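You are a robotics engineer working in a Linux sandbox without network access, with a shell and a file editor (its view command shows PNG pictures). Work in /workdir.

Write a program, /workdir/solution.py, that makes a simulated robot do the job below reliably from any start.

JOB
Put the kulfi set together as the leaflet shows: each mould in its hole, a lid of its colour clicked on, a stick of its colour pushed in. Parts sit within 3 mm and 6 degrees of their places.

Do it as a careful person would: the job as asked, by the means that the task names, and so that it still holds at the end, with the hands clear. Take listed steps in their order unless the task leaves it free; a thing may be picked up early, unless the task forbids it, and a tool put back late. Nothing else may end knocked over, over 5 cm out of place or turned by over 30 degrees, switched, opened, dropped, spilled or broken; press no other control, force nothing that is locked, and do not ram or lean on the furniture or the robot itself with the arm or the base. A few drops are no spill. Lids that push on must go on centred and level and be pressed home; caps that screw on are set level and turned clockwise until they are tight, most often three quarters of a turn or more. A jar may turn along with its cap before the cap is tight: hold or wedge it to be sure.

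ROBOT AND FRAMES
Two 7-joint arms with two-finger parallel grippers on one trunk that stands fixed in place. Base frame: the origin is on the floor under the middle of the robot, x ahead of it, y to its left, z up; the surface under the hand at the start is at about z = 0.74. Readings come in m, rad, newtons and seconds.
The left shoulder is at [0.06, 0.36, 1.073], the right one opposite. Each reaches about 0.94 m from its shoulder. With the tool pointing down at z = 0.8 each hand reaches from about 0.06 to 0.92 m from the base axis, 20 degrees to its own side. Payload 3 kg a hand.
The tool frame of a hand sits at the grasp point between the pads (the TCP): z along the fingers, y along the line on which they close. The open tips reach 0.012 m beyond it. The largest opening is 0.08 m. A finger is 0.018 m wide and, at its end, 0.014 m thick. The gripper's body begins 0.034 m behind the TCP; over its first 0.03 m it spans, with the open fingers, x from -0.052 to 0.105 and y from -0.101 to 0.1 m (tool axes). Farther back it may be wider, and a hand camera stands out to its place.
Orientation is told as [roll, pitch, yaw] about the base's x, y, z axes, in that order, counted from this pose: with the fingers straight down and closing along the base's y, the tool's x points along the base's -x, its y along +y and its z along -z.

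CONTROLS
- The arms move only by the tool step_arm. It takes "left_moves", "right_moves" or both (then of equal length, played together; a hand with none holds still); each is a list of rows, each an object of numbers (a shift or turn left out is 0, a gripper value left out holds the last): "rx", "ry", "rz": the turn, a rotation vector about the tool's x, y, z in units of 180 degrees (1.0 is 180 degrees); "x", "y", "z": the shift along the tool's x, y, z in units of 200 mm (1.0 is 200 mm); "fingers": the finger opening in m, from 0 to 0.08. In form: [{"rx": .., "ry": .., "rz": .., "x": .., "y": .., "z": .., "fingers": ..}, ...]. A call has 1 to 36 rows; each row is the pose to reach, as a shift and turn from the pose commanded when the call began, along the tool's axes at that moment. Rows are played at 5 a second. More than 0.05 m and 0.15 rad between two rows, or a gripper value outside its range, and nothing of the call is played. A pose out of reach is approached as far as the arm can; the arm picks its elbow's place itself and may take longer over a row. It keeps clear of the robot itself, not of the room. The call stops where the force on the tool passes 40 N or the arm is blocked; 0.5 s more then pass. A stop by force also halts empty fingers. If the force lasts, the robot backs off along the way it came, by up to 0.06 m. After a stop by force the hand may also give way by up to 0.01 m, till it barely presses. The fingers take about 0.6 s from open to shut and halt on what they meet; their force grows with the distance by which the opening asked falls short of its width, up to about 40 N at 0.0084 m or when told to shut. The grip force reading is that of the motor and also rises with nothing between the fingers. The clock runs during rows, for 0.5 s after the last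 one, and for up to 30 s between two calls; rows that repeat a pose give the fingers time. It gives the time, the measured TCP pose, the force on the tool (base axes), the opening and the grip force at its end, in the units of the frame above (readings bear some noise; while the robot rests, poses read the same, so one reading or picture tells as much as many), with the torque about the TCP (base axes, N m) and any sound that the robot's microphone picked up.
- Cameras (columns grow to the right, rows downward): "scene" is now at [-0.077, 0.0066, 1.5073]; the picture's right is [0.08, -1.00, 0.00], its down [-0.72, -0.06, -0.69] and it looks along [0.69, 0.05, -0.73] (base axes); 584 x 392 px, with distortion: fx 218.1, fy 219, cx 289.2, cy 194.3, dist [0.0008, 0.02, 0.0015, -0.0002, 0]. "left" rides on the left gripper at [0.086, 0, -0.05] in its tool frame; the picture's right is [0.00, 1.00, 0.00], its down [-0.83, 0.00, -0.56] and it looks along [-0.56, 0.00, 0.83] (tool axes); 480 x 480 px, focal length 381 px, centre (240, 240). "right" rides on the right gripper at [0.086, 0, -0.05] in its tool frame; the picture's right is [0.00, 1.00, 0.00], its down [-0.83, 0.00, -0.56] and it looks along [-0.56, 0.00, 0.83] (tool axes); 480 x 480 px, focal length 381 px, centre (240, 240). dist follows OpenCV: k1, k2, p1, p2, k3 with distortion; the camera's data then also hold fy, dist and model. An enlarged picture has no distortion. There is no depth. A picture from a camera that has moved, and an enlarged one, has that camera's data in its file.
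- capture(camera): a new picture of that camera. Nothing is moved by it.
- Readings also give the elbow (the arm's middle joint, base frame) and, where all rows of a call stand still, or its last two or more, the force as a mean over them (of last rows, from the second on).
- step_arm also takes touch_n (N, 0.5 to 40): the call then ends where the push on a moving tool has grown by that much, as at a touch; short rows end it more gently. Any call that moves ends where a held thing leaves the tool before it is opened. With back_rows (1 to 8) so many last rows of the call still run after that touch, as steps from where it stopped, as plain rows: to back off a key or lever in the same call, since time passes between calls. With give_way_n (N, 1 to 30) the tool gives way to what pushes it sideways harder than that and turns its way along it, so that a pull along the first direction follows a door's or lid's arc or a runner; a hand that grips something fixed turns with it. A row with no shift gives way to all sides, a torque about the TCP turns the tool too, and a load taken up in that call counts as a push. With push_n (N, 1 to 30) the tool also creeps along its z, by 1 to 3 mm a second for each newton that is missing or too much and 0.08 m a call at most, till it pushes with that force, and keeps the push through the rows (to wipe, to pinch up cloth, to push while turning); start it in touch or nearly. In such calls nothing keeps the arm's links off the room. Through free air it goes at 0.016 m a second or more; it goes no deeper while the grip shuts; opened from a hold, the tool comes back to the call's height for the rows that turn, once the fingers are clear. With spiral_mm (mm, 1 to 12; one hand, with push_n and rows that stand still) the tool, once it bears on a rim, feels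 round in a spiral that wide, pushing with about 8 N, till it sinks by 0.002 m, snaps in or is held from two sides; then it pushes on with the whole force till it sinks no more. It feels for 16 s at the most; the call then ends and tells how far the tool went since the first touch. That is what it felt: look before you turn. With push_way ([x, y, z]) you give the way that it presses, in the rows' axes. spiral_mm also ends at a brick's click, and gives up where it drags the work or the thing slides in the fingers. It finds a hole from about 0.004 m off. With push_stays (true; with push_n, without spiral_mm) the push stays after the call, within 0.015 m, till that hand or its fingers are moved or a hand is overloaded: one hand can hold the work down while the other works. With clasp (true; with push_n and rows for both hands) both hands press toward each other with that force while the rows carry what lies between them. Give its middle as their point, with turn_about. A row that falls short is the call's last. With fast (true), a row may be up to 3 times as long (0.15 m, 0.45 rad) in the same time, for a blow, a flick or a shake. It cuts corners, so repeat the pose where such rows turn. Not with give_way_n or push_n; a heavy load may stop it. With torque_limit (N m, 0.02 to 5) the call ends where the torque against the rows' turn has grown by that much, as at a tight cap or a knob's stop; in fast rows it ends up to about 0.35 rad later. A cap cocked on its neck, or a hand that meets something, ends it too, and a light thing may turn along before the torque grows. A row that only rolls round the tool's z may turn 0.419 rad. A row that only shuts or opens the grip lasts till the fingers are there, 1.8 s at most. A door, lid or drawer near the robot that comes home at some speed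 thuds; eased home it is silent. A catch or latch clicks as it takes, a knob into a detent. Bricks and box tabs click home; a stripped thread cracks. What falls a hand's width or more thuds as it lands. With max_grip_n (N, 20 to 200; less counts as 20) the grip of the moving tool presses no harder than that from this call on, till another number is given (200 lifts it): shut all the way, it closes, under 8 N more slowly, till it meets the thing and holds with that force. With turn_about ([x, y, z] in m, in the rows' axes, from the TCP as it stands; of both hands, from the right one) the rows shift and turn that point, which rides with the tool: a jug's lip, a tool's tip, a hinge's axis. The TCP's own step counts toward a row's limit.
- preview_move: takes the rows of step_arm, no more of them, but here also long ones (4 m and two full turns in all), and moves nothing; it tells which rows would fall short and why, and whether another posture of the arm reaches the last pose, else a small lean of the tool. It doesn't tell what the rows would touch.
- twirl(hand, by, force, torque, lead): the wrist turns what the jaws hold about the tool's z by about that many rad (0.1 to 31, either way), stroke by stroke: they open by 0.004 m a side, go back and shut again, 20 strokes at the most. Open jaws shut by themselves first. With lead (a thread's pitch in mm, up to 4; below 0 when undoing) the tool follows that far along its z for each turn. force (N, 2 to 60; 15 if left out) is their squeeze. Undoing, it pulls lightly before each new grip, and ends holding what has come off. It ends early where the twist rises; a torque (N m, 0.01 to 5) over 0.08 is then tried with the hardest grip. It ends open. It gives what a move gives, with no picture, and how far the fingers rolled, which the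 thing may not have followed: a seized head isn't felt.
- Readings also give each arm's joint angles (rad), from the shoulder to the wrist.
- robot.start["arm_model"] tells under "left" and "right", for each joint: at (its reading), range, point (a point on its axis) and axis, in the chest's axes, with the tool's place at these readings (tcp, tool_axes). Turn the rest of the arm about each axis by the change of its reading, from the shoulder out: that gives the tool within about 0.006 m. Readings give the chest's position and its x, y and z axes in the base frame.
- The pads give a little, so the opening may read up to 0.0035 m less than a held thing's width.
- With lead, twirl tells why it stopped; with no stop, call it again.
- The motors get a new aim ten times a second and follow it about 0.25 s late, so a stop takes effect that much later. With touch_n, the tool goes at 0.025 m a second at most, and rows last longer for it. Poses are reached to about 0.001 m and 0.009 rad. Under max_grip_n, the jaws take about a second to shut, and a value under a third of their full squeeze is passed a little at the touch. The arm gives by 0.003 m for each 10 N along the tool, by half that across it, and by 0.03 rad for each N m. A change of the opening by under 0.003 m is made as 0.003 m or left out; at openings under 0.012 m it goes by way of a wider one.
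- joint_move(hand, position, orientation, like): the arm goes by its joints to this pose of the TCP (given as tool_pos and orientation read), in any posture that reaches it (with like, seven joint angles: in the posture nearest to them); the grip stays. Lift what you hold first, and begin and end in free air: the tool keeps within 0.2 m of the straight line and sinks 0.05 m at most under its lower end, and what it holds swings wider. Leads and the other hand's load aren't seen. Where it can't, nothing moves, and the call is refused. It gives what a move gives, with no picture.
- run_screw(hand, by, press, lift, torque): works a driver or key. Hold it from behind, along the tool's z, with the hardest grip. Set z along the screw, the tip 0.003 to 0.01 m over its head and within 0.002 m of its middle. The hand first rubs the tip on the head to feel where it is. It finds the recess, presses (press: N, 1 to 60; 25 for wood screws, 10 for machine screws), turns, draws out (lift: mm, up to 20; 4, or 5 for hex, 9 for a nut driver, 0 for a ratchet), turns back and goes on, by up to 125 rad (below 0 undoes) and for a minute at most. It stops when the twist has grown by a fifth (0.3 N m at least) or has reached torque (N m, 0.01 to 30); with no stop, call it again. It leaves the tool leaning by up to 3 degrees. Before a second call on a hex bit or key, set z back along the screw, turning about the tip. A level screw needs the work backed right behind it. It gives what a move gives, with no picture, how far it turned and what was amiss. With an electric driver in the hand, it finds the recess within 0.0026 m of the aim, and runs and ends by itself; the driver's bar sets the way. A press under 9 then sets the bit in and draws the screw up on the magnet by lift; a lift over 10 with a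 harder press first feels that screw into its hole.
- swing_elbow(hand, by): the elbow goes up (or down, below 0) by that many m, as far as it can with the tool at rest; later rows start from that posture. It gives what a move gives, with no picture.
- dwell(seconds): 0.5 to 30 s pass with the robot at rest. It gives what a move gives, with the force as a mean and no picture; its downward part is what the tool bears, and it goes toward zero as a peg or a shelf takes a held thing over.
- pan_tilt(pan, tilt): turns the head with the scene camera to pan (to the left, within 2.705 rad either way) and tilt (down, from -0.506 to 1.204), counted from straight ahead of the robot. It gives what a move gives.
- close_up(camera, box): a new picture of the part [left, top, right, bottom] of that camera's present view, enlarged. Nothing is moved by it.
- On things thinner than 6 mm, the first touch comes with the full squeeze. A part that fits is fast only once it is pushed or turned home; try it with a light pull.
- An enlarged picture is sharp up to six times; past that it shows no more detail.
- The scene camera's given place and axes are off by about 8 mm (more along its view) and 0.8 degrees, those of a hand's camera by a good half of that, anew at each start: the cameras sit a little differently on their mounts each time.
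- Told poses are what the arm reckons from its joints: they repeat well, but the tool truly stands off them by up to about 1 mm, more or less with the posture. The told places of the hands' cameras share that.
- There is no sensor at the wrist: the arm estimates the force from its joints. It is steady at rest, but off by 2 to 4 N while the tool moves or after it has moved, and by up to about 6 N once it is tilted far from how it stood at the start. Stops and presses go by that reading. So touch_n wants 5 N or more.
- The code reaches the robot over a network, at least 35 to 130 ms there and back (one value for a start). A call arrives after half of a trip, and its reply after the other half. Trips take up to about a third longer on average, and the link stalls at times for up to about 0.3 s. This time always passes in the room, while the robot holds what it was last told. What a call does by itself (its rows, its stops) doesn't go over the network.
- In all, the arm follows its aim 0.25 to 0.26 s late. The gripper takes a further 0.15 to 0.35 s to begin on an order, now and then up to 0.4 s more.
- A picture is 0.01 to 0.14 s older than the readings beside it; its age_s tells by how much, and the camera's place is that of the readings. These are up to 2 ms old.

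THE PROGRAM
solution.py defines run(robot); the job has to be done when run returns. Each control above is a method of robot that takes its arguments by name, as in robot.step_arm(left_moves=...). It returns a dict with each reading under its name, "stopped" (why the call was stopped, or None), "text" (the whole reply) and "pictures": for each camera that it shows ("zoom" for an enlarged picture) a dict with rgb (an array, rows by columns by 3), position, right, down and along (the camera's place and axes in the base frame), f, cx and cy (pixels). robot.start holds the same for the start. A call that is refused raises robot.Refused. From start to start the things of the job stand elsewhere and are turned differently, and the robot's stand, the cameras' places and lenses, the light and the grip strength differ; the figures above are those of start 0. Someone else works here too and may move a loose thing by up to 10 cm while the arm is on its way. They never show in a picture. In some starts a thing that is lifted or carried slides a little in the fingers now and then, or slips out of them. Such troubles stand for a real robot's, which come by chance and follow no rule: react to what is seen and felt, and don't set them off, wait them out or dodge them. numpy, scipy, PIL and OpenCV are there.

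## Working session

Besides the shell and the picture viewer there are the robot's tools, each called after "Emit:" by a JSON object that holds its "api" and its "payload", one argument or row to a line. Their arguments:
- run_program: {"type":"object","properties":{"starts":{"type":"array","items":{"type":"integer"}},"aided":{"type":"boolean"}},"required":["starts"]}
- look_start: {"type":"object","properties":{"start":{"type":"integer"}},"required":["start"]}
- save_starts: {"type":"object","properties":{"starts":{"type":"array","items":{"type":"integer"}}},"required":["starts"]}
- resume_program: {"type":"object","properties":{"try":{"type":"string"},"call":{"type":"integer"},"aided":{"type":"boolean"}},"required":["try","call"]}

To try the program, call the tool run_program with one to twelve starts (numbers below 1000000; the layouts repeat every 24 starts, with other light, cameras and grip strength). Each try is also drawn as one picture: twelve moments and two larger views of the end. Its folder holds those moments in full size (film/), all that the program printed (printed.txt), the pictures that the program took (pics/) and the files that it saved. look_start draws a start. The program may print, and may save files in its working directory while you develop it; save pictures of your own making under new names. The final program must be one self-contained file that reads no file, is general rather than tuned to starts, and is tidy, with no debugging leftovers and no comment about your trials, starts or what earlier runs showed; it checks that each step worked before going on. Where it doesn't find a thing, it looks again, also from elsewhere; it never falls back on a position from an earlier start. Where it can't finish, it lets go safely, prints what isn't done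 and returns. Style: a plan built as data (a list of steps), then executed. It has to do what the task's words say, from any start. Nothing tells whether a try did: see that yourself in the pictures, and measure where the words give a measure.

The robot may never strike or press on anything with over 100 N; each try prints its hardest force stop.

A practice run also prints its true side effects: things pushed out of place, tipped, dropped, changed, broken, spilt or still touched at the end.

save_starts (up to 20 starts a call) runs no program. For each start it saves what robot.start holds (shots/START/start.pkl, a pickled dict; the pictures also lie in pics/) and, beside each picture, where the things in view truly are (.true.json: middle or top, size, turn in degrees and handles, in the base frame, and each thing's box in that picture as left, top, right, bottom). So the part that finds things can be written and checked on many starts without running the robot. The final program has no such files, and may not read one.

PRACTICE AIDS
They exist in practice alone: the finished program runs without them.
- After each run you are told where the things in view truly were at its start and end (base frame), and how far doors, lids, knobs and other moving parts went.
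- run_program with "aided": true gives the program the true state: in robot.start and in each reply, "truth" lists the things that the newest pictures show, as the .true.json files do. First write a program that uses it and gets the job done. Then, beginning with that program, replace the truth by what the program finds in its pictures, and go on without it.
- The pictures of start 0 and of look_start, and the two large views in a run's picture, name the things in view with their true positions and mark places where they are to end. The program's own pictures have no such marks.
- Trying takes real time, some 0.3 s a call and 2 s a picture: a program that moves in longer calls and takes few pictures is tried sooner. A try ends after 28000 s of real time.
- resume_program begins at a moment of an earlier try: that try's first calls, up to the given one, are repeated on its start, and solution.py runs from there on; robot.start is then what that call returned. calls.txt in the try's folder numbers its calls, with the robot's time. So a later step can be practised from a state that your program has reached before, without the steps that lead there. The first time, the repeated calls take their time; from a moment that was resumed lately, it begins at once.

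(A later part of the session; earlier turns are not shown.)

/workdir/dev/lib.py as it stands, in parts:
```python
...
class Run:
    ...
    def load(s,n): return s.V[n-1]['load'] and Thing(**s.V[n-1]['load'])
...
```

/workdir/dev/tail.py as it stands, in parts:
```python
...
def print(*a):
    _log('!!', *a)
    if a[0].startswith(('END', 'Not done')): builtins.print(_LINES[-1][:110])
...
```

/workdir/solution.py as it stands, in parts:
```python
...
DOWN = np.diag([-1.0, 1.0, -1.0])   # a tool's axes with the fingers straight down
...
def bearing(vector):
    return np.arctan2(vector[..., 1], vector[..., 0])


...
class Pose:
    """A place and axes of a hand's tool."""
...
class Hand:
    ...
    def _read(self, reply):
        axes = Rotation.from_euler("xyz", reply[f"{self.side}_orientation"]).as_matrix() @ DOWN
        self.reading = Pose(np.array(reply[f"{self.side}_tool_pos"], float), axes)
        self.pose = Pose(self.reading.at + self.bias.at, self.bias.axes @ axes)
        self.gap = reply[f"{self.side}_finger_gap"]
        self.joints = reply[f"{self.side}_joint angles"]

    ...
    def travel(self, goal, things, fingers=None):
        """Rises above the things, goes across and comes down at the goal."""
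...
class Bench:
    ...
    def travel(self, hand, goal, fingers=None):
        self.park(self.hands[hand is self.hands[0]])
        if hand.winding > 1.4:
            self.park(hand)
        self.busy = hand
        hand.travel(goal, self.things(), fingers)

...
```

View /workdir/pics/ends.png

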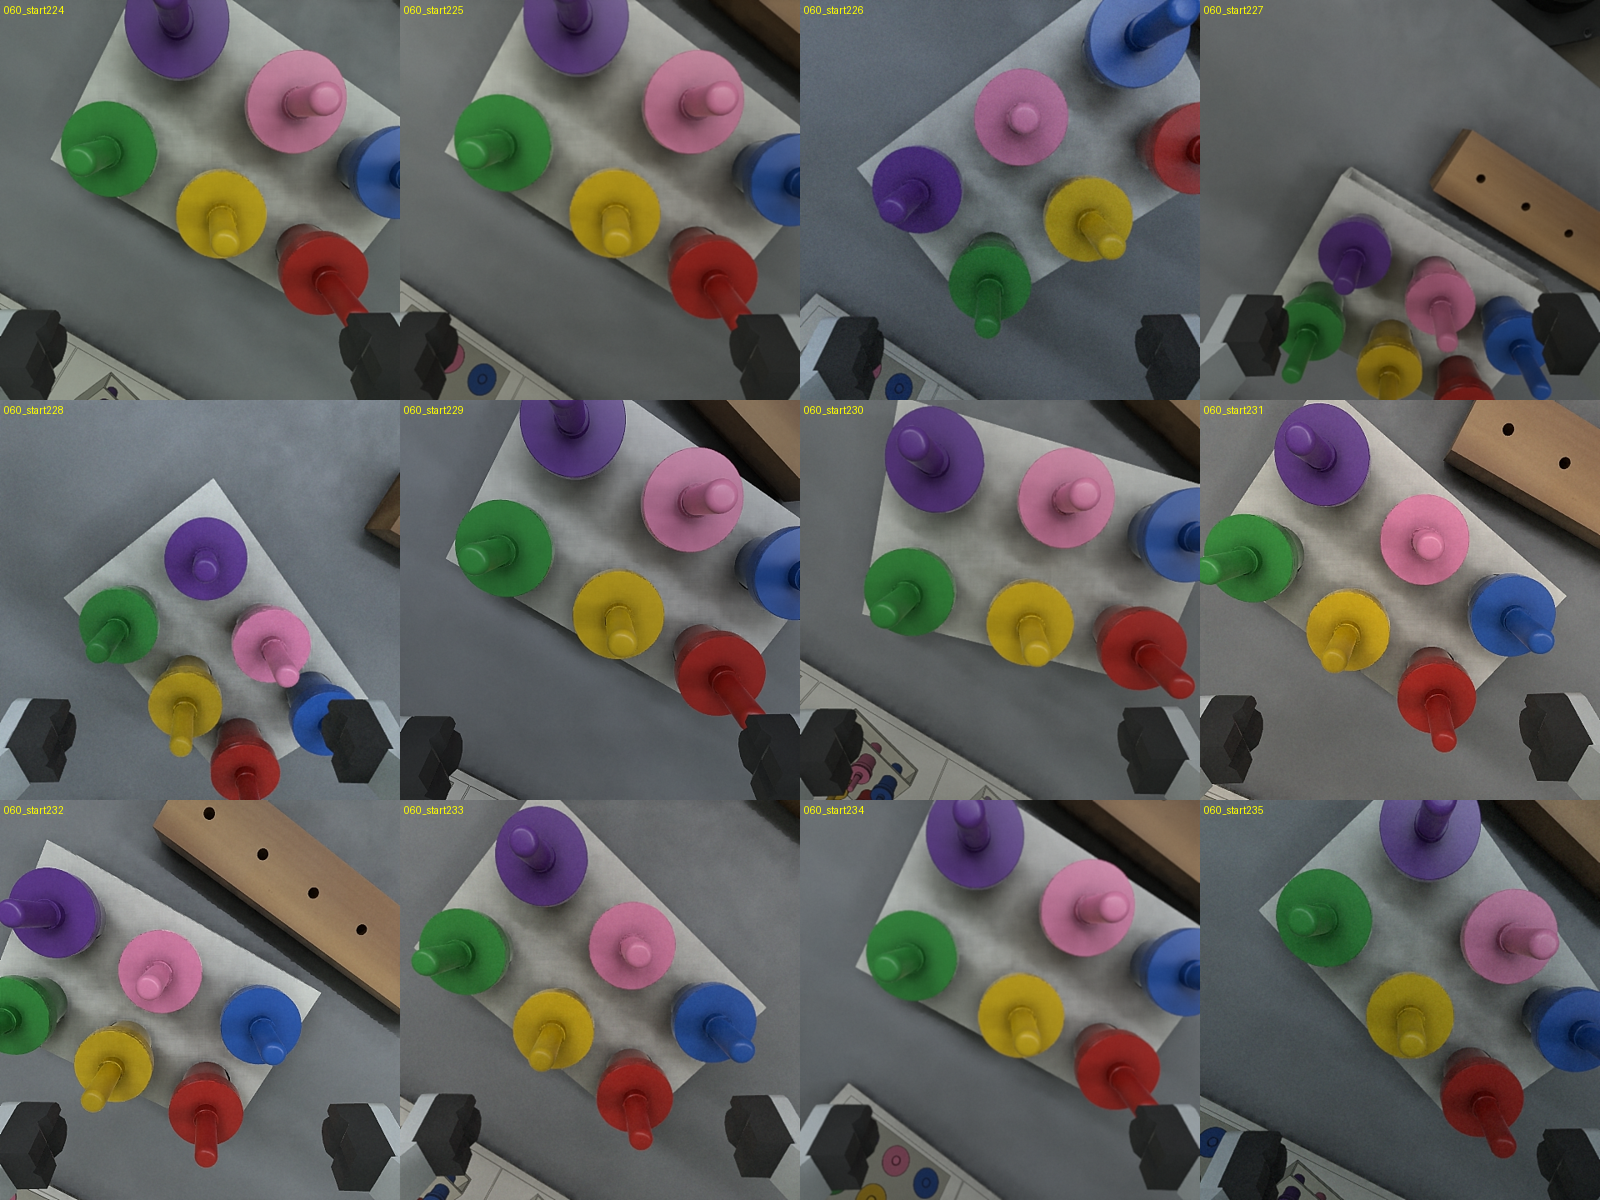

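Emit:
{"api": "run_program", "payload": {
  "starts": [236,237,238,239,240,241,242,243,244,245,246,247]
}}

```text
start 236: the program ran to its end; ended at 768 s after 446 calls; force stops 0; side effects: none; picture: runs/061_start236/film.png
truly, at the start (base frame, m): kulfi stand middle [0.742, 0.069, 0.765], turned 160.0 degrees; red mould middle [0.688, 0.232, 0.78], turned 34.0 degrees; red stick middle [0.548, 0.08, 0.791], turned -95.0 degrees; yellow mould middle [0.655, 0.312, 0.78], turned -161.0 degrees; yellow stick middle [0.559, 0.214, 0.791], turned -95.0 degrees; green mould middle [0.851, 0.351, 0.78], turned 137.0 degrees; green stick middle [0.544, 0.035, 0.791], turned -95.0 degrees; blue mould middle [0.62, 0.46, 0.78], turned 83.0 degrees; blue stick middle [0.552, 0.124, 0.791], turned -95.0 degrees; pink mould middle [0.489, 0.323, 0.78], turned 179.0 degrees; pink stick middle [0.541, -0.01, 0.791], turned -95.0 degrees; purple mould middle [0.459, 0.185, 0.78], turned -148.0 degrees; purple stick middle [0.555, 0.169, 0.791], turned -95.0 degrees; red lid middle [0.834, -0.202, 0.749], turned -151.0 degrees; yellow lid middle [0.81, -0.11, 0.749], turned 137.0 degrees; green lid middle [0.5, -0.199, 0.749], turned 172.0 degrees
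truly, at the end (base frame, m): kulfi stand middle [0.683, 0.01, 0.765], turned 100.0 degrees; red mould middle [0.704, 0.084, 0.788], turned 23.0 degrees; red stick middle [0.705, 0.085, 0.826], turned -84.0 degrees; yellow mould middle [0.718, 0.016, 0.788], turned 179.0 degrees; yellow stick middle [0.718, 0.016, 0.826], turned -105.0 degrees; green mould middle [0.73, -0.053, 0.788], turned 92.0 degrees; green stick middle [0.729, -0.053, 0.826], turned -104.0 degrees; blue mould middle [0.636, 0.072, 0.788], turned 77.0 degrees; blue stick middle [0.635, 0.072, 0.826], turned -94.0 degrees; pink mould middle [0.648, 0.003, 0.788], turned -173.0 degrees; pink stick middle [0.649, 0.003, 0.826], turned -94.0 degrees; purple mould middle [0.66, -0.065, 0.788], turned 145.0 degrees; purple stick middle [0.66, -0.065, 0.826], turned -106.0 degrees; red lid middle [0.704, 0.084, 0.829], turned -135.0 degrees; yellow lid middle [0.718, 0.016, 0.829], turned 146.0 degrees; green lid middle [0.73, -0.053, 0.829], turned 165.0 degrees
The kulfi set is put together.

start 237: the program ran to its end; ended at 990 s after 559 calls; force stops 0; side effects: none; picture: runs/061_start237/film.png
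truly, at the start (base frame, m): kulfi stand middle [0.826, 0.119, 0.765], turned -6.0 degrees; red mould middle [0.601, 0.44, 0.78], turned 107.0 degrees; red stick middle [0.621, 0.191, 0.791], turned -87.0 degrees; yellow mould middle [0.785, 0.295, 0.78], turned 136.0 degrees; yellow stick middle [0.613, 0.326, 0.791], turned -87.0 degrees; green mould middle [0.678, 0.51, 0.78], turned 107.0 degrees; green stick middle [0.623, 0.146, 0.791], turned -87.0 degrees; blue mould middle [0.888, 0.278, 0.78], turned -178.0 degrees; blue stick middle [0.618, 0.236, 0.791], turned -87.0 degrees; pink mould middle [0.907, 0.416, 0.78], turned 166.0 degrees; pink stick middle [0.625, 0.102, 0.791], turned -87.0 degrees; purple mould middle [0.701, 0.432, 0.78], turned 159.0 degrees; purple stick middle [0.616, 0.281, 0.791], turned -87.0 degrees; red lid middle [0.647, -0.183, 0.749], turned 94.0 degrees; yellow lid middle [0.676, -0.084, 0.749], turned 68.0 degrees; green lid middle [0.64, 0.014, 0.749], turned 121.0 degrees
truly, at the end (base frame, m): kulfi stand middle [0.723, -0.046, 0.765], turned 54.0 degrees; red mould middle [0.792, -0.01, 0.788], turned 106.0 degrees; red stick middle [0.792, -0.01, 0.826], turned -126.0 degrees; yellow mould middle [0.75, -0.067, 0.788], turned 116.0 degrees; yellow stick middle [0.75, -0.068, 0.826], turned -77.0 degrees; green mould middle [0.71, -0.123, 0.788], turned 97.0 degrees; green stick middle [0.709, -0.122, 0.826], turned -117.0 degrees; blue mould middle [0.735, 0.031, 0.788], turned 118.0 degrees; blue stick middle [0.736, 0.03, 0.826], turned -97.0 degrees; pink mould middle [0.695, -0.025, 0.788], turned 86.0 degrees; pink stick middle [0.695, -0.026, 0.826], turned -96.0 degrees; purple mould middle [0.654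, -0.082, 0.788], turned 118.0 degrees; purple stick middle [0.654, -0.082, 0.826], turned -117.0 degrees; red lid middle [0.792, -0.01, 0.829], turned 64.0 degrees; yellow lid middle [0.75, -0.067, 0.829], turned 97.0 degrees; green lid middle [0.71, -0.123, 0.829], turned 134.0 degrees
fit the pink lid: the pink lid slipped out of the fingers
The kulfi set is put together.

start 238: the program ran to its end; ended at 870 s after 490 calls; force stops 0; side effects: none; picture: runs/061_start238/film.png
truly, at the start (base frame, m): kulfi stand middle [0.752, -0.053, 0.765], turned -148.0 degrees; red mould middle [0.524, 0.272, 0.78], turned -116.0 degrees; red stick middle [0.502, -0.085, 0.791], turned -94.0 degrees; yellow mould middle [0.742, 0.103, 0.78], turned 11.0 degrees; yellow stick middle [0.511, 0.05, 0.791], turned -94.0 degrees; green mould middle [0.737, 0.176, 0.78], turned 44.0 degrees; green stick middle [0.499, -0.13, 0.791], turned -94.0 degrees; blue mould middle [0.613, 0.172, 0.78], turned -111.0 degrees; blue stick middle [0.505, -0.04, 0.791], turned -94.0 degrees; pink mould middle [0.503, 0.198, 0.78], turned 14.0 degrees; pink stick middle [0.497, -0.175, 0.791], turned -94.0 degrees; purple mould middle [0.625, 0.335, 0.78], turned -143.0 degrees; purple stick middle [0.508, 0.005, 0.791], turned -94.0 degrees; red lid middle [0.721, -0.39, 0.749], turned -168.0 degrees; yellow lid middle [0.55, -0.379, 0.749], turned 55.0 degrees; green lid middle [0.697, -0.23, 0.749], turned 44.0 degrees
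truly, at the end (base frame, m): kulfi stand middle [0.678, -0.053, 0.765], turned -139.0 degrees; red mould middle [0.753, -0.033, 0.788], turned -146.0 degrees; red stick middle [0.754, -0.033, 0.826], turned -103.0 degrees; yellow mould middle [0.701, -0.079, 0.788], turned -11.0 degrees; yellow stick middle [0.702, -0.079, 0.826], turned -114.0 degrees; green mould middle [0.648, -0.126, 0.788], turned 23.0 degrees; green stick middle [0.648, -0.126, 0.826], turned -83.0 degrees; blue mould middle [0.708, 0.019, 0.788], turned -121.0 degrees; blue stick middle [0.708, 0.019, 0.826], turned -94.0 degrees; pink mould middle [0.654, -0.027, 0.788], turned -6.0 degrees; pink stick middle [0.654, -0.026, 0.826], turned -73.0 degrees; purple mould middle [0.602, -0.073, 0.788], turned -174.0 degrees; purple stick middle [0.602, -0.073, 0.826], turned -103.0 degrees; red lid middle [0.753, -0.033, 0.829], turned -128.0 degrees; yellow lid middle [0.701, -0.079, 0.829], turned 43.0 degrees; green lid middle [0.648, -0.126, 0.829], turned 41.0 degrees
fit the yellow lid: the yellow lid slipped out of the fingers
The kulfi set is put together.

start 239: the program ran to its end; ended at 820 s after 469 calls; force stops 0; side effects: none; picture: runs/061_start239/film.png
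truly, at the start (base frame, m): kulfi stand middle [0.787, 0.004, 0.765], turned 16.0 degrees; red mould middle [0.667, 0.161, 0.78], turned 39.0 degrees; red stick middle [0.579, -0.024, 0.791], turned -90.0 degrees; yellow mould middle [0.861, 0.182, 0.78], turned 32.0 degrees; yellow stick middle [0.579, 0.111, 0.791], turned -90.0 degrees; green mould middle [0.54, 0.282, 0.78], turned 95.0 degrees; green stick middle [0.579, -0.069, 0.791], turned -90.0 degrees; blue mould middle [0.627, 0.265, 0.78], turned -93.0 degrees; blue stick middle [0.579, 0.021, 0.791], turned -90.0 degrees; pink mould middle [0.799, 0.317, 0.78], turned 112.0 degrees; pink stick middle [0.579, -0.114, 0.791], turned -90.0 degrees; purple mould middle [0.65, 0.359, 0.78], turned -74.0 degrees; purple stick middle [0.579, 0.066, 0.791], turned -90.0 degrees; red lid middle [0.601, -0.207, 0.749], turned -71.0 degrees; yellow lid middle [0.865, -0.393, 0.749], turned -119.0 degrees; green lid middle [0.835, -0.256, 0.749], turned 151.0 degrees
truly, at the end (base frame, m): kulfi stand middle [0.713, 0.004, 0.765], turned 86.0 degrees; red mould middle [0.753, 0.072, 0.788], turned 60.0 degrees; red stick middle [0.753, 0.072, 0.826], turned -80.0 degrees; yellow mould middle [0.748, 0.001, 0.788], turned -19.0 degrees; yellow stick middle [0.749, 0.001, 0.826], turned -90.0 degrees; green mould middle [0.744, -0.068, 0.788], turned 92.0 degrees; green stick middle [0.744, -0.068, 0.826], turned -90.0 degrees; blue mould middle [0.682, 0.076, 0.788], turned -103.0 degrees; blue stick middle [0.683, 0.076, 0.826], turned -99.0 degrees; pink mould middle [0.678, 0.007, 0.788], turned 113.0 degrees; pink stick middle [0.678, 0.008, 0.826], turned -68.0 degrees; purple mould middle [0.674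, -0.063, 0.788], turned -83.0 degrees; purple stick middle [0.675, -0.063, 0.826], turned -101.0 degrees; red lid middle [0.753, 0.072, 0.829], turned -82.0 degrees; yellow lid middle [0.748, 0.001, 0.829], turned -87.0 degrees; green lid middle [0.744, -0.068, 0.829], turned 175.0 degrees
The kulfi set is put together.

start 240: the program ran to its end; ended at 1020 s after 549 calls; force stops 0; side effects: none; picture: runs/061_start240/film.png
truly, at the start (base frame, m): kulfi stand middle [0.727, 0.124, 0.765], turned 165.0 degrees; red mould middle [0.816, 0.291, 0.78], turned -116.0 degrees; red stick middle [0.501, 0.108, 0.791], turned -86.0 degrees; yellow mould middle [0.625, 0.464, 0.78], turned -18.0 degrees; yellow stick middle [0.49, 0.242, 0.791], turned -86.0 degrees; green mould middle [0.551, 0.481, 0.78], turned -22.0 degrees; green stick middle [0.504, 0.063, 0.791], turned -86.0 degrees; blue mould middle [0.726, 0.268, 0.78], turned 44.0 degrees; blue stick middle [0.497, 0.153, 0.791], turned -86.0 degrees; pink mould middle [0.567, 0.326, 0.78], turned 30.0 degrees; pink stick middle [0.508, 0.018, 0.791], turned -86.0 degrees; purple mould middle [0.779, 0.382, 0.78], turned -51.0 degrees; purple stick middle [0.494, 0.197, 0.791], turned -86.0 degrees; red lid middle [0.65, -0.173, 0.749], turned -175.0 degrees; yellow lid middle [0.502, -0.179, 0.749], turned -103.0 degrees; green lid middle [0.781, -0.273, 0.749], turned 92.0 degrees
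truly, at the end (base frame, m): kulfi stand middle [0.667, 0.065, 0.765], turned 126.0 degrees; red mould middle [0.655, 0.141, 0.788], turned -136.0 degrees; red stick middle [0.655, 0.142, 0.826], turned -85.0 degrees; yellow mould middle [0.695, 0.085, 0.788], turned -57.0 degrees; yellow stick middle [0.696, 0.084, 0.826], turned -97.0 degrees; green mould middle [0.737, 0.029, 0.788], turned -61.0 degrees; green stick middle [0.737, 0.029, 0.826], turned -77.0 degrees; blue mould middle [0.598, 0.1, 0.788], turned 3.0 degrees; blue stick middle [0.598, 0.1, 0.826], turned -85.0 degrees; pink mould middle [0.639, 0.044, 0.788], turned 9.0 degrees; pink stick middle [0.639, 0.044, 0.826], turned -94.0 degrees; purple mould middle [0.68, -0.013, 0.788], turned -103.0 degrees; purple stick middle [0.68, -0.013, 0.826], turned -95.0 degrees; red lid middle [0.655, 0.141, 0.829], turned -85.0 degrees; yellow lid middle [0.695, 0.085, 0.829], turned -102.0 degrees; green lid middle [0.737, 0.029, 0.829], turned 123.0 degrees
fit the red lid: the red lid slipped out of the fingers
The kulfi set is put together.

start 241: the program ran to its end; ended at 739 s after 436 calls; force stops 0; side effects: none; picture: runs/061_start241/film.png
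truly, at the start (base frame, m): kulfi stand middle [0.806, 0.02, 0.765], turned 165.0 degrees; red mould middle [0.67, 0.276, 0.78], turned -94.0 degrees; red stick middle [0.575, -0.042, 0.791], turned -98.0 degrees; yellow mould middle [0.649, 0.208, 0.78], turned -179.0 degrees; yellow stick middle [0.595, 0.091, 0.791], turned -98.0 degrees; green mould middle [0.765, 0.189, 0.78], turned 177.0 degrees; green stick middle [0.569, -0.087, 0.791], turned -98.0 degrees; blue mould middle [0.832, 0.336, 0.78], turned -3.0 degrees; blue stick middle [0.582, 0.002, 0.791], turned -98.0 degrees; pink mould middle [0.749, 0.368, 0.78], turned 34.0 degrees; pink stick middle [0.563, -0.131, 0.791], turned -98.0 degrees; purple mould middle [0.568, 0.277, 0.78], turned -96.0 degrees; purple stick middle [0.588, 0.047, 0.791], turned -98.0 degrees; red lid middle [0.897, -0.198, 0.749], turned 156.0 degrees; yellow lid middle [0.928, -0.325, 0.749], turned 140.0 degrees; green lid middle [0.679, -0.141, 0.749], turned -96.0 degrees
truly, at the end (base frame, m): kulfi stand middle [0.716, 0.022, 0.765], turned 86.0 degrees; red mould middle [0.756, 0.089, 0.788], turned -116.0 degrees; red stick middle [0.756, 0.088, 0.826], turned -88.0 degrees; yellow mould middle [0.751, 0.019, 0.788], turned 149.0 degrees; yellow stick middle [0.752, 0.019, 0.826], turned -98.0 degrees; green mould middle [0.746, -0.051, 0.788], turned 176.0 degrees; green stick middle [0.746, -0.051, 0.826], turned -98.0 degrees; blue mould middle [0.686, 0.095, 0.788], turned -13.0 degrees; blue stick middle [0.687, 0.095, 0.826], turned -130.0 degrees; pink mould middle [0.681, 0.023, 0.788], turned 14.0 degrees; pink stick middle [0.681, 0.023, 0.826], turned -79.0 degrees; purple mould middle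 [0.676, -0.045, 0.788], turned -99.0 degrees; purple stick middle [0.676, -0.045, 0.826], turned -98.0 degrees; red lid middle [0.756, 0.089, 0.829], turned -175.0 degrees; yellow lid middle [0.751, 0.019, 0.829], turned 86.0 degrees; green lid middle [0.746, -0.051, 0.829], turned -146.0 degrees
The kulfi set is put together.

start 242: the program ran to its end; ended at 815 s after 460 calls; force stops 0; side effects: none; picture: runs/061_start242/film.png
truly, at the start (base frame, m): kulfi stand middle [0.789, 0.127, 0.765], turned 97.0 degrees; red mould middle [0.663, 0.267, 0.78], turned -75.0 degrees; red stick middle [0.549, 0.012, 0.791], turned -90.0 degrees; yellow mould middle [0.614, 0.424, 0.78], turned -17.0 degrees; yellow stick middle [0.549, 0.147, 0.791], turned -90.0 degrees; green mould middle [0.616, 0.137, 0.78], turned 178.0 degrees; green stick middle [0.549, -0.033, 0.791], turned -90.0 degrees; blue mould middle [0.549, 0.293, 0.78], turned -52.0 degrees; blue stick middle [0.549, 0.057, 0.791], turned -90.0 degrees; pink mould middle [0.477, 0.078, 0.78], turned -174.0 degrees; pink stick middle [0.549, -0.078, 0.791], turned -90.0 degrees; purple mould middle [0.76, 0.3, 0.78], turned 7.0 degrees; purple stick middle [0.549, 0.102, 0.791], turned -90.0 degrees; red lid middle [0.666, -0.162, 0.749], turned -94.0 degrees; yellow lid middle [0.64, -0.237, 0.749], turned -98.0 degrees; green lid middle [0.861, -0.396, 0.749], turned 40.0 degrees
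truly, at the end (base frame, m): kulfi stand middle [0.685, -0.009, 0.765], turned 77.0 degrees; red mould middle [0.734, 0.052, 0.788], turned -94.0 degrees; red stick middle [0.735, 0.052, 0.826], turned -80.0 degrees; yellow mould middle [0.719, -0.017, 0.788], turned -43.0 degrees; yellow stick middle [0.72, -0.017, 0.826], turned -91.0 degrees; green mould middle [0.704, -0.084, 0.788], turned 81.0 degrees; green stick middle [0.704, -0.084, 0.826], turned -100.0 degrees; blue mould middle [0.666, 0.068, 0.788], turned -65.0 degrees; blue stick middle [0.666, 0.068, 0.826], turned -80.0 degrees; pink mould middle [0.651, -0.001, 0.788], turned 145.0 degrees; pink stick middle [0.651, -0.001, 0.826], turned -71.0 degrees; purple mould middle [0.636, -0.069, 0.788], turned 2.0 degrees; purple stick middle [0.636, -0.07, 0.826], turned -101.0 degrees; red lid middle [0.734, 0.052, 0.829], turned -124.0 degrees; yellow lid middle [0.719, -0.017, 0.829], turned -125.0 degrees; green lid middle [0.704, -0.084, 0.829], turned 82.0 degrees
The kulfi set is put together.

start 243: the program ran to its end; ended at 763 s after 447 calls; force stops 0; side effects: none; picture: runs/061_start243/film.png
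truly, at the start (base frame, m): kulfi stand middle [0.728, 0.043, 0.765], turned -23.0 degrees; red mould middle [0.721, 0.248, 0.78], turned -168.0 degrees; red stick middle [0.507, -0.035, 0.791], turned -98.0 degrees; yellow mould middle [0.642, 0.313, 0.78], turned -106.0 degrees; yellow stick middle [0.525, 0.099, 0.791], turned -98.0 degrees; green mould middle [0.847, 0.2, 0.78], turned -176.0 degrees; green stick middle [0.501, -0.08, 0.791], turned -98.0 degrees; blue mould middle [0.657, 0.449, 0.78], turned -99.0 degrees; blue stick middle [0.513, 0.01, 0.791], turned -98.0 degrees; pink mould middle [0.672, -0.131, 0.78], turned 97.0 degrees; pink stick middle [0.494, -0.124, 0.791], turned -98.0 degrees; purple mould middle [0.578, 0.193, 0.78], turned 86.0 degrees; purple stick middle [0.519, 0.054, 0.791], turned -98.0 degrees; red lid middle [0.848, -0.289, 0.749], turned 84.0 degrees; yellow lid middle [0.777, -0.143, 0.749], turned 131.0 degrees; green lid middle [0.61, -0.249, 0.749], turned 89.0 degrees
truly, at the end (base frame, m): kulfi stand middle [0.683, 0.044, 0.765], turned -63.0 degrees; red mould middle [0.682, 0.122, 0.788], turned 173.0 degrees; red stick middle [0.683, 0.122, 0.826], turned -78.0 degrees; yellow mould middle [0.715, 0.06, 0.788], turned -128.0 degrees; yellow stick middle [0.715, 0.059, 0.826], turned -98.0 degrees; green mould middle [0.747, -0.002, 0.788], turned 133.0 degrees; green stick middle [0.747, -0.002, 0.826], turned -78.0 degrees; blue mould middle [0.62, 0.091, 0.788], turned -159.0 degrees; blue stick middle [0.62, 0.091, 0.826], turned -89.0 degrees; pink mould middle [0.652, 0.028, 0.788], turned 113.0 degrees; pink stick middle [0.652, 0.027, 0.826], turned -78.0 degrees; purple mould middle [0.683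, -0.034, 0.788], turned 62.0 degrees; purple stick middle [0.684, -0.035, 0.826], turned -97.0 degrees; red lid middle [0.682, 0.122, 0.829], turned 145.0 degrees; yellow lid middle [0.715, 0.06, 0.829], turned 127.0 degrees; green lid middle [0.747, -0.002, 0.829], turned 98.0 degrees
The kulfi set is put together.

start 244: the program ran to its end; ended at 780 s after 433 calls; force stops 0; side effects: none; picture: runs/061_start244/film.png
truly, at the start (base frame, m): kulfi stand middle [0.705, 0.05, 0.765], turned -90.0 degrees; red mould middle [0.796, 0.372, 0.78], turned -68.0 degrees; red stick middle [0.531, 0.009, 0.791], turned -109.0 degrees; yellow mould middle [0.668, 0.274, 0.78], turned -4.0 degrees; yellow stick middle [0.576, 0.136, 0.791], turned -109.0 degrees; green mould middle [0.653, 0.432, 0.78], turned -40.0 degrees; green stick middle [0.517, -0.034, 0.791], turned -109.0 degrees; blue mould middle [0.546, 0.369, 0.78], turned -64.0 degrees; blue stick middle [0.546, 0.051, 0.791], turned -109.0 degrees; pink mould middle [0.91, 0.275, 0.78], turned 68.0 degrees; pink stick middle [0.502, -0.076, 0.791], turned -109.0 degrees; purple mould middle [0.51, 0.261, 0.78], turned 171.0 degrees; purple stick middle [0.561, 0.094, 0.791], turned -109.0 degrees; red lid middle [0.737, -0.137, 0.749], turned -47.0 degrees; yellow lid middle [0.539, -0.293, 0.749], turned -8.0 degrees; green lid middle [0.52, -0.184, 0.749], turned -142.0 degrees
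truly, at the end (base frame, m): kulfi stand middle [0.676, 0.02, 0.765], turned -100.0 degrees; red mould middle [0.723, 0.083, 0.788], turned -99.0 degrees; red stick middle [0.723, 0.083, 0.826], turned -99.0 degrees; yellow mould middle [0.71, 0.013, 0.788], turned -23.0 degrees; yellow stick middle [0.71, 0.013, 0.826], turned -110.0 degrees; green mould middle [0.699, -0.055, 0.788], turned -80.0 degrees; green stick middle [0.7, -0.055, 0.826], turned -119.0 degrees; blue mould middle [0.655, 0.095, 0.788], turned -86.0 degrees; blue stick middle [0.655, 0.095, 0.826], turned -109.0 degrees; pink mould middle [0.641, 0.025, 0.788], turned -20.0 degrees; pink stick middle [0.642, 0.025, 0.826], turned -89.0 degrees; purple mould middle [0.63, -0.044, 0.788], turned 170.0 degrees; purple stick middle [0.63, -0.044, 0.826], turned -119.0 degrees; red lid middle [0.723, 0.083, 0.829], turned -88.0 degrees; yellow lid middle [0.71, 0.013, 0.829], turned -6.0 degrees; green lid middle [0.699, -0.055, 0.829], turned -92.0 degrees
The kulfi set is put together.

start 245: the program ran to its end; ended at 787 s after 436 calls; force stops 0; side effects: none; picture: runs/061_start245/film.png
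truly, at the start (base frame, m): kulfi stand middle [0.698, 0.034, 0.765], turned -160.0 degrees; red mould middle [0.663, 0.209, 0.78], turned -96.0 degrees; red stick middle [0.506, -0.028, 0.791], turned -93.0 degrees; yellow mould middle [0.52, 0.183, 0.78], turned 174.0 degrees; yellow stick middle [0.514, 0.107, 0.791], turned -93.0 degrees; green mould middle [0.489, 0.271, 0.78], turned 167.0 degrees; green stick middle [0.504, -0.073, 0.791], turned -93.0 degrees; blue mould middle [0.733, 0.313, 0.78], turned 76.0 degrees; blue stick middle [0.509, 0.017, 0.791], turned -93.0 degrees; pink mould middle [0.593, 0.378, 0.78], turned 99.0 degrees; pink stick middle [0.502, -0.118, 0.791], turned -93.0 degrees; purple mould middle [0.785, 0.216, 0.78], turned -19.0 degrees; purple stick middle [0.511, 0.062, 0.791], turned -93.0 degrees; red lid middle [0.718, -0.135, 0.749], turned -105.0 degrees; yellow lid middle [0.677, -0.272, 0.749], turned 120.0 degrees; green lid middle [0.61, -0.138, 0.749], turned 88.0 degrees
truly, at the end (base frame, m): kulfi stand middle [0.668, 0.021, 0.765], turned -180.0 degrees; red mould middle [0.738, -0.014, 0.788], turned -85.0 degrees; red stick middle [0.738, -0.014, 0.826], turned -83.0 degrees; yellow mould middle [0.669, -0.015, 0.788], turned 136.0 degrees; yellow stick middle [0.669, -0.014, 0.826], turned -114.0 degrees; green mould middle [0.598, -0.014, 0.788], turned 147.0 degrees; green stick middle [0.599, -0.014, 0.826], turned -83.0 degrees; blue mould middle [0.738, 0.055, 0.788], turned 76.0 degrees; blue stick middle [0.738, 0.055, 0.826], turned -133.0 degrees; pink mould middle [0.668, 0.055, 0.788], turned 87.0 degrees; pink stick middle [0.668, 0.055, 0.826], turned -73.0 degrees; purple mould middle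 [0.597, 0.055, 0.788], turned -28.0 degrees; purple stick middle [0.597, 0.056, 0.826], turned -104.0 degrees; red lid middle [0.738, -0.014, 0.829], turned -126.0 degrees; yellow lid middle [0.669, -0.015, 0.829], turned 115.0 degrees; green lid middle [0.598, -0.014, 0.829], turned 97.0 degrees
The kulfi set is put together.

start 246: the program ran to its end; ended at 887 s after 485 calls; force stops 0; side effects: none; picture: runs/061_start246/film.png
truly, at the start (base frame, m): kulfi stand middle [0.792, -0.051, 0.765], turned 82.0 degrees; red mould middle [0.568, 0.315, 0.78], turned -6.0 degrees; red stick middle [0.514, 0.086, 0.791], turned -87.0 degrees; yellow mould middle [0.692, 0.296, 0.78], turned -30.0 degrees; yellow stick middle [0.508, 0.221, 0.791], turned -87.0 degrees; green mould middle [0.833, 0.109, 0.78], turned -171.0 degrees; green stick middle [0.517, 0.041, 0.791], turned -87.0 degrees; blue mould middle [0.688, 0.194, 0.78], turned 62.0 degrees; blue stick middle [0.512, 0.131, 0.791], turned -87.0 degrees; pink mould middle [0.644, 0.388, 0.78], turned 163.0 degrees; pink stick middle [0.519, -0.004, 0.791], turned -87.0 degrees; purple mould middle [0.568, 0.436, 0.78], turned 155.0 degrees; purple stick middle [0.51, 0.176, 0.791], turned -87.0 degrees; red lid middle [0.548, -0.335, 0.749], turned 14.0 degrees; yellow lid middle [0.769, -0.357, 0.749], turned 130.0 degrees; green lid middle [0.641, -0.295, 0.749], turned 162.0 degrees
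truly, at the end (base frame, m): kulfi stand middle [0.688, -0.006, 0.765], turned 122.0 degrees; red mould middle [0.679, 0.072, 0.788], turned -17.0 degrees; red stick middle [0.514, 0.086, 0.791], turned -87.0 degrees; yellow mould middle [0.717, 0.013, 0.788], turned -51.0 degrees; yellow stick middle [0.508, 0.221, 0.791], turned -87.0 degrees; green mould middle [0.754, -0.046, 0.788], turned 157.0 degrees; green stick middle [0.517, 0.041, 0.791], turned -87.0 degrees; blue mould middle [0.621, 0.034, 0.788], turned 24.0 degrees; blue stick middle [0.512, 0.131, 0.791], turned -87.0 degrees; pink mould middle [0.658, -0.025, 0.788], turned 103.0 degrees; pink stick middle [0.519, -0.004, 0.791], turned -87.0 degrees; purple mould middle [0.695, -0.084, 0.788], turned 64.0 degrees; purple stick middle [0.51, 0.176, 0.791], turned -87.0 degrees; red lid middle [0.679, 0.072, 0.829], turned 41.0 degrees; yellow lid middle [0.717, 0.013, 0.829], turned 170.0 degrees; green lid middle [0.754, -0.046, 0.829], turned -180.0 degrees
fit the pink lid: the pink lid is not where it was
fit the pink lid: it found no way there; nothing moved
fit the pink lid: it found no way there; nothing moved
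fit the pink lid: it found no way there; nothing moved
fit the pink lid: it found no way there; nothing moved
fit the pink lid: it found no way there; nothing moved
fit the pink lid: it found no way there; nothing moved
fit the pink lid: it found no way there; nothing moved
fit the pink lid: it found no way there; nothing moved
fit the pink lid: it found no way there; nothing moved
fit the blue lid: it found no way there; nothing moved
fit the blue lid: the pink lid had to be left in the open
Not done: fit the pink lid; fit the green stick; fit the yellow stick; fit the red stick; fit the purple stick; fit the pink stick; fit the blue stick; check the finished set

start 247: the program ran to its end; ended at 772 s after 435 calls; force stops 0; side effects: none; picture: runs/061_start247/film.png
truly, at the start (base frame, m): kulfi stand middle [0.732, 0.074, 0.765], turned -125.0 degrees; red mould middle [0.554, 0.214, 0.78], turned -79.0 degrees; red stick middle [0.52, -0.02, 0.791], turned -103.0 degrees; yellow mould middle [0.691, 0.346, 0.78], turned -134.0 degrees; yellow stick middle [0.551, 0.111, 0.791], turned -103.0 degrees; green mould middle [0.583, 0.428, 0.78], turned 90.0 degrees; green stick middle [0.51, -0.064, 0.791], turned -103.0 degrees; blue mould middle [0.683, 0.251, 0.78], turned -12.0 degrees; blue stick middle [0.53, 0.024, 0.791], turned -103.0 degrees; pink mould middle [0.494, 0.289, 0.78], turned -40.0 degrees; pink stick middle [0.5, -0.108, 0.791], turned -103.0 degrees; purple mould middle [0.739, 0.501, 0.78], turned -57.0 degrees; purple stick middle [0.541, 0.068, 0.791], turned -103.0 degrees; red lid middle [0.796, -0.264, 0.749], turned 79.0 degrees; yellow lid middle [0.636, -0.14, 0.749], turned 147.0 degrees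; green lid middle [0.875, -0.339, 0.749], turned 19.0 degrees
truly, at the end (base frame, m): kulfi stand middle [0.658, 0.014, 0.765], turned -106.0 degrees; red mould middle [0.711, 0.072, 0.788], turned -89.0 degrees; red stick middle [0.712, 0.072, 0.826], turned -93.0 degrees; yellow mould middle [0.692, 0.005, 0.788], turned -153.0 degrees; yellow stick middle [0.693, 0.005, 0.826], turned -104.0 degrees; green mould middle [0.673, -0.062, 0.788], turned 49.0 degrees; green stick middle [0.673, -0.063, 0.826], turned -113.0 degrees; blue mould middle [0.644, 0.091, 0.788], turned -32.0 degrees; blue stick middle [0.645, 0.091, 0.826], turned -124.0 degrees; pink mould middle [0.624, 0.023, 0.788], turned -59.0 degrees; pink stick middle [0.624, 0.023, 0.826], turned -93.0 degrees; purple mould middle [0.606, -0.044, 0.788], turned -96.0 degrees; purple stick middle [0.606, -0.045, 0.826], turned -104.0 degrees; red lid middle [0.711, 0.072, 0.829], turned 59.0 degrees; yellow lid middle [0.692, 0.005, 0.829], turned 97.0 degrees; green lid middle [0.673, -0.062, 0.829], turned 56.0 degrees
The kulfi set is put together.
```

```bash
cd /workdir; grep -n "joint_move" runs/061_start246/calls.txt | head -30; wc -l runs/061_start246/calls.txt; grep -h "no way there" runs/*/log.txt runs/*/printed.txt | wc -l; grep -l "no way there" runs/*/log.txt runs/*/printed.txt; grep -B6 -A4 "no way there" runs/050_start175/log.txt | cut -c1-200; cat runs/04[5-9]*/log.txt runs/05*/log.txt | grep unwind | sed 's/.*unwind//' | shuf -n 25 --random-source=solution.py
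```

```text
54:54 112.7 s joint_move
386:386 731.6 s joint_move
475 runs/061_start246/calls.txt
13
runs/035_start83/log.txt
runs/050_start175/log.txt
runs/061_start246/printed.txt
[705s p159]    seated sup 0.97 [0.  0.7 0.2] lean 0.4
[705s p159]    seated sup 0.92 [-0.4  0.3 -0.2] lean 0.2
[705s p159]    seated sup 0.97 [-0.4 -0.1  0.1] lean 0.1
[705s p159]    seated sup 0.94 [0.4 0.1 0.1] lean 0.2
[705s p159]    seated sup 0.95 [0.2 1.1 0.2] lean 0.2
[748s p165]    unwind right [-2.424, 1.232, 2.257, 2.477, -0.82, 1.674, 0.216]
[748s p165] !! fit the green stick: it found no way there; nothing moved
[777s p172]    unwind right [-2.384, 1.243, 2.25, 2.454, -0.838, 1.705, 0.23]
[797s p177] FIND ALL
[822s p183]    seated sup 0.00 [0. 0. 0.] lean 0.0
[822s p183]    seated sup 0.96 [ 0.3 -0.5  0.1] lean 0.3
 right [-1.079, -0.705, 0.424, 2.541, 0.286, 1.278, -0.833]
 left [0.19, -0.798, -0.614, 2.522, -0.436, 1.34, -0.164]
 right [-2.463, 1.173, 2.267, 2.478, -0.789, 1.628, 0.185]
 right [-1.11, -0.719, 0.447, 2.539, 0.302, 1.29, -0.85]
 left [0.03, -0.73, -0.489, 2.527, -0.337, 1.302, -0.25]
 left [0.178, -0.799, -0.602, 2.527, -0.429, 1.339, -0.168]
 right [-1.045, -0.702, 0.401, 2.539, 0.265, 1.278, -0.808]
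 left [0.035, -0.74, -0.501, 2.534, -0.339, 1.295, -0.25]
 right [-2.384, 1.243, 2.25, 2.454, -0.838, 1.705, 0.23]
 left [0.258, -0.836, -0.663, 2.517, -0.482, 1.368, -0.124]
 left [0.037, -0.747, -0.499, 2.538, -0.344, 1.3, -0.244]
 right [-1.107, -0.719, 0.454, 2.538, 0.307, 1.286, -0.84]
 left [0.01, -0.733, -0.48, 2.536, -0.325, 1.292, -0.271]
 left [0.148, -0.782, -0.572, 2.525, -0.41, 1.332, -0.18]
 left [0.12, -0.768, -0.555, 2.524, -0.389, 1.326, -0.199]
 right [-1.119, -0.723, 0.457, 2.534, 0.305, 1.293, -0.848]
 left [-0.07, -0.703, -0.414, 2.538, -0.269, 1.278, -0.312]
 left [0.19, -0.803, -0.607, 2.522, -0.436, 1.347, -0.157]
 right [-2.424, 1.232, 2.257, 2.477, -0.82, 1.674, 0.216]
 left [0.01, -0.726, -0.478, 2.532, -0.321, 1.297, -0.271]
 right [-1.054, -0.71, 0.405, 2.541, 0.267, 1.281, -0.812]
 left [0.024, -0.733, -0.485, 2.531, -0.333, 1.297, -0.257]
 right [-2.44, 1.183, 2.262, 2.466, -0.796, 1.649, 0.195]
 left [0.016, -0.724, -0.478, 2.529, -0.325, 1.297, -0.267]
 left [-0.056, -0.712, -0.428, 2.539, -0.284, 1.286, -0.3]
```

View /workdir/runs/061_start246/film.png

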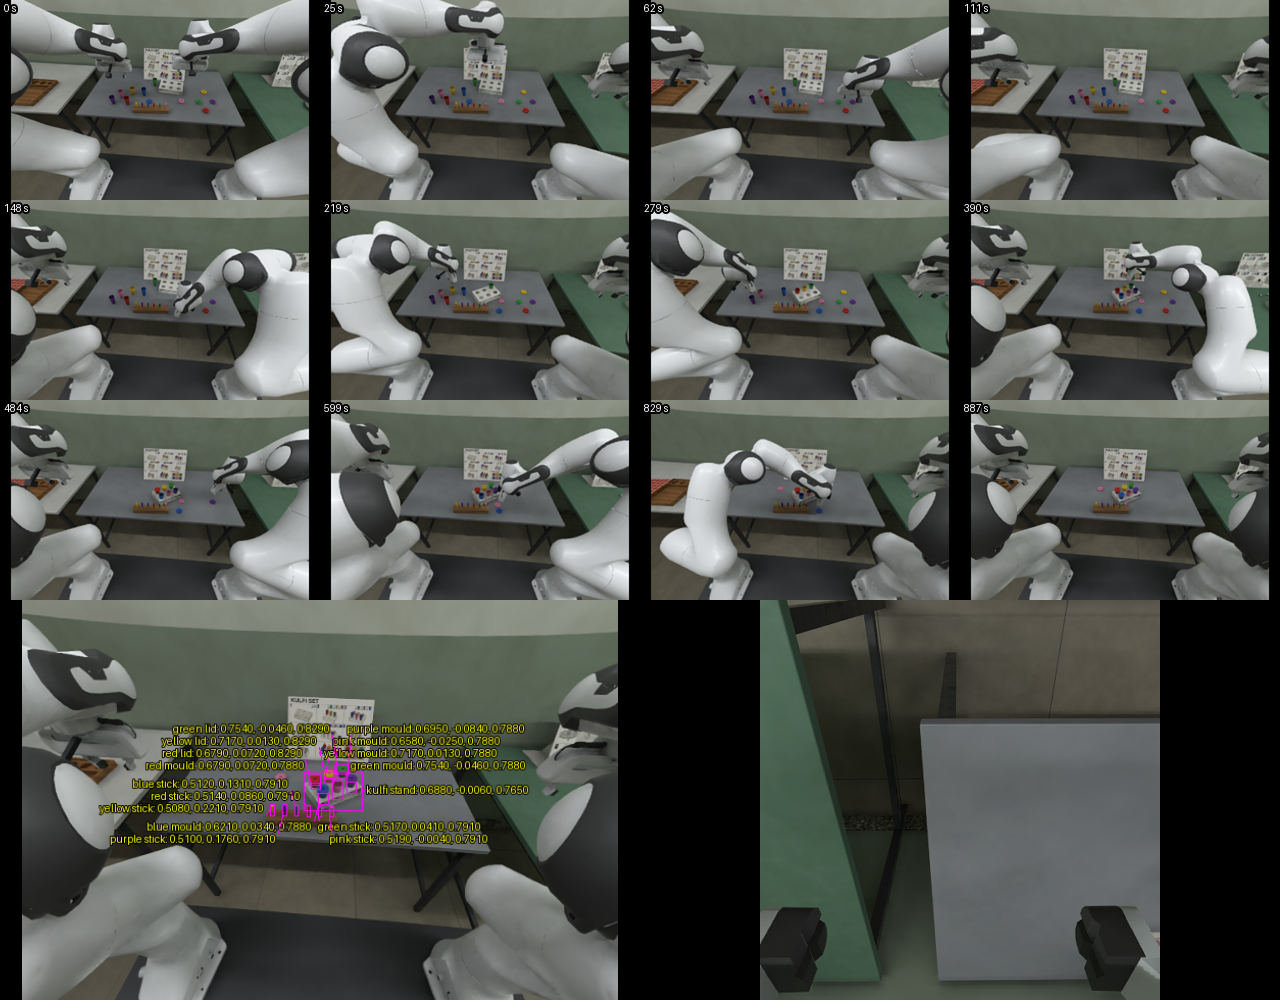

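```bash
cd /workdir; sed -n 296,392p runs/061_start246/calls.txt | awk '{printf "%s:%s:%s ", $1,$2,substr($4,1,4)}'; echo; grep -B8 -A6 "no way there" runs/035_start83/log.txt | cut -c1-200; python - <<'E'
import glob,json
for p in sorted(glob.glob('runs/061_start246/pics/*.json'))[112:170]:
    d=json.load(open(p)); print(p.split('/')[-1], [round(x,2) for x in d['position']], d.get('time_s'))
E
```

```text
296:532.6:step 297:532.7:capt 298:535.3:step 299:535.4:capt 300:538.8:step 301:543.6:step 302:543.6:capt 303:546.1:step 304:546.1:capt 305:548.1:step 306:548.2:capt 307:550.6:step 308:550.7:capt 309:553.1:step 310:553.2:capt 311:555.8:step 312:555.9:capt 313:561.2:step 314:566.0:step 315:566.8:step 316:566.8:capt 317:569.1:step 318:569.1:capt 319:571.8:step 320:571.8:capt 321:574.7:step 322:574.7:capt 323:577.4:step 324:577.5:capt 325:580.9:step 326:581.0:capt 327:588.6:step 328:588.7:capt 329:590.9:step 330:591.0:capt 331:593.6:step 332:593.7:capt 333:596.5:step 334:596.6:capt 335:599.2:step 336:599.3:capt 337:602.8:step 338:602.8:capt 339:615.3:step 340:620.9:step 341:620.9:capt 342:621.8:step 343:625.8:step 344:625.8:capt 345:627.9:step 346:628.0:capt 347:628.9:step 348:630.6:step 349:632.1:step 350:632.1:capt 351:638.1:step 352:642.1:step 353:642.1:capt 354:646.2:step 355:650.2:step 356:650.2:capt 357:654.3:step 358:658.4:step 359:659.2:step 360:659.2:capt 361:663.3:step 362:667.3:step 363:667.4:capt 364:671.4:step 365:675.4:step 366:675.5:capt 367:679.5:step 368:683.5:step 369:683.6:capt 370:687.6:step 371:691.6:step 372:691.7:capt 373:695.7:step 374:699.7:step 375:699.8:capt 376:703.9:step 377:708.0:step 378:708.1:capt 379:712.1:step 380:712.2:capt 381:717.0:step 382:722.9:step 383:723.8:step 384:725.4:step 385:729.7:step 386:731.6:join 387:736.0:step 388:736.1:capt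 389:738.5:step 390:738.5:capt 391:740.6:step 392:740.6:capt 
[4280s p993]    seated sup 0.98 [-0.4  0.4 -0.6] lean 0.3
[4280s p993]    found; weak [('wood rack', 0.6), ('yellow stick', 0.62), ('purple stick', 0.69)] missing [] home 8
[4280s p994]    load sup 0.56 moved 0.6 foot [ 7.5 -0.1  9. ] axis [-44.3   0.4] 
[4280s p994]  PUT cost 3.20 [584.3 359.5 748.4] lean 20 yaw 170 tilt 31
[4297s p995]    load sup 0.56 moved 0.9 foot [ 7.  -0.1  9.8] axis [-45.7  -0.3] 
[4303s p995]    stop touch 7.0 heard None z 0.8228 F [-2.2, 1.1, 2.3] gap 0.0477
[4303s p995] !! let go and take the hands away: the left hand met something on its way down
[4315s p996]    unwind left [-2.159, -0.307, 1.885, 2.121, 0.361, 0.955, -0.478]
[4315s p996] !! let go and take the hands away: it found no way there; nothing moved
[4323s p997]    unwind left [-2.149, -0.314, 1.874, 2.126, 0.374, 0.948, -0.485]
[4323s p997] !! let go and take the hands away: it found no way there; nothing moved
[4323s p997] !! Not done: fit the green lid; fit the yellow lid; fit the pink lid; fit the blue lid; check the finished set; let go and take the hands away
[4323s p997] !! END cpu 637 home 8
332_right.json [0.65, -0.13, 1.21] None
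334_right.json [0.66, -0.32, 1.21] None
336_right.json [0.54, -0.48, 1.21] None
338_right.json [0.48, -0.24, 1.21] None
342_left.json [0.5, 0.02, 1.21] None
344_left.json [0.66, 0.08, 1.21] None
346_left.json [0.66, 0.17, 1.21] None
348_left.json [0.66, 0.36, 1.21] None
350_left.json [0.54, 0.52, 1.21] None
352_left.json [0.48, 0.28, 1.21] None
356_right.json [0.61, 0.07, 0.94] None
359_right.json [0.64, 0.03, 0.99] None
361_right.json [0.54, -0.04, 0.92] None
363_right.json [0.61, -0.08, 1.02] None
365_right.json [0.63, -0.06, 0.93] None
367_right.json [0.51, -0.01, 1.0] None
369_right.json [0.49, 0.02, 0.94] None
371_right.json [0.57, -0.04, 0.98] None
373_right.json [0.36, -0.14, 0.92] None
375_right.json [0.58, -0.16, 1.01] None
378_right.json [0.53, -0.22, 0.93] None
380_right.json [0.37, -0.11, 1.0] None
383_left.json [0.52, -0.19, 0.91] None
386_left.json [0.53, -0.18, 0.82] None
388_left.json [0.53, -0.18, 0.79] None
393_left.json [0.53, -0.18, 0.91] None
397_left.json [0.42, 0.02, 1.21] None
401_left.json [0.46, 0.02, 1.21] None
406_left.json [0.5, 0.02, 1.21] None
411_left.json [0.42, 0.02, 1.21] None
415_left.json [0.46, 0.02, 1.21] None
419_left.json [0.5, 0.02, 1.21] None
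423_left.json [0.42, 0.02, 1.21] None
427_left.json [0.46, 0.02, 1.21] None
432_left.json [0.5, 0.02, 1.21] None
435_left.json [0.52, 0.48, 1.05] None
443_left.json [0.42, 0.02, 1.21] None
445_left.json [0.58, 0.08, 1.21] None
447_left.json [0.58, 0.17, 1.21] None
450_left.json [0.58, 0.36, 1.21] None
452_left.json [0.46, 0.52, 1.21] None
454_left.json [0.4, 0.28, 1.21] None
457_right.json [0.42, 0.02, 1.21] None
459_right.json [0.58, -0.04, 1.21] None
461_right.json [0.58, -0.13, 1.21] None
463_right.json [0.58, -0.32, 1.21] None
465_right.json [0.46, -0.48, 1.21] None
467_right.json [0.4, -0.24, 1.21] None
469_right.json [0.61, 0.07, 0.94] None
471_right.json [0.64, 0.03, 0.99] None
473_right.json [0.54, -0.04, 0.92] None
476_right.json [0.61, -0.08, 1.02] None
478_right.json [0.64, -0.06, 0.93] None
480_right.json [0.51, -0.01, 1.0] None
483_left.json [0.71, 0.39, 0.94] None
485_left.json [0.69, 0.31, 0.98] None
487_left.json [0.53, 0.21, 0.92] None
489_left.json [0.7, 0.2, 1.01] None
```

```bash
cd /workdir; cat src/[a-z]_*.py > solution.py; cat >> solution.py <<'E'

def run(robot):
    np.set_printoptions(precision=2, suppress=True)
    h = Hand(robot, "left")
    print('start', h.joints, h.pose.at, h.gap)
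    def jm(tag, at, like):
        try:
            r = robot.joint_move(hand="left", position=list(map(float, at)), orientation=[0, 0, 0], like=list(map(float, like)))
            h._read(r); print(tag, 'OK', h.joints, h.pose.at, h.gap, r['clock']); return True
        except robot.Refused as e:
            print(tag, 'refused', str(e)[:200]); return False
    h.travel(Pose(np.array([0.6, 0.48, 1.0]), DOWN), [])
    print('parked', h.joints, h.pose.at)
    swung = -h.sign * bearing(h.pose.at - h.shoulder)
    want = np.array([swung, -0.2, 0, 2.3, 0, 1.0, swung])
    if jm('plain', h.pose.at, want): return
    for k in range(6):
        now = np.array(h.joints)
        share = min(1, 0.7 / abs(now[2]))
        jm('part %.2f' % share, h.pose.at, now + share * (want - now))
        if h.winding < 0.3: return
    for by in (0.1, 0.1):
        r = robot.swing_elbow(hand="left", by=by); h._read(r); print('swing', h.joints, r['left_elbow'])
    jm('plain', h.pose.at, want)
E
echo ok
```

```text
ok
```

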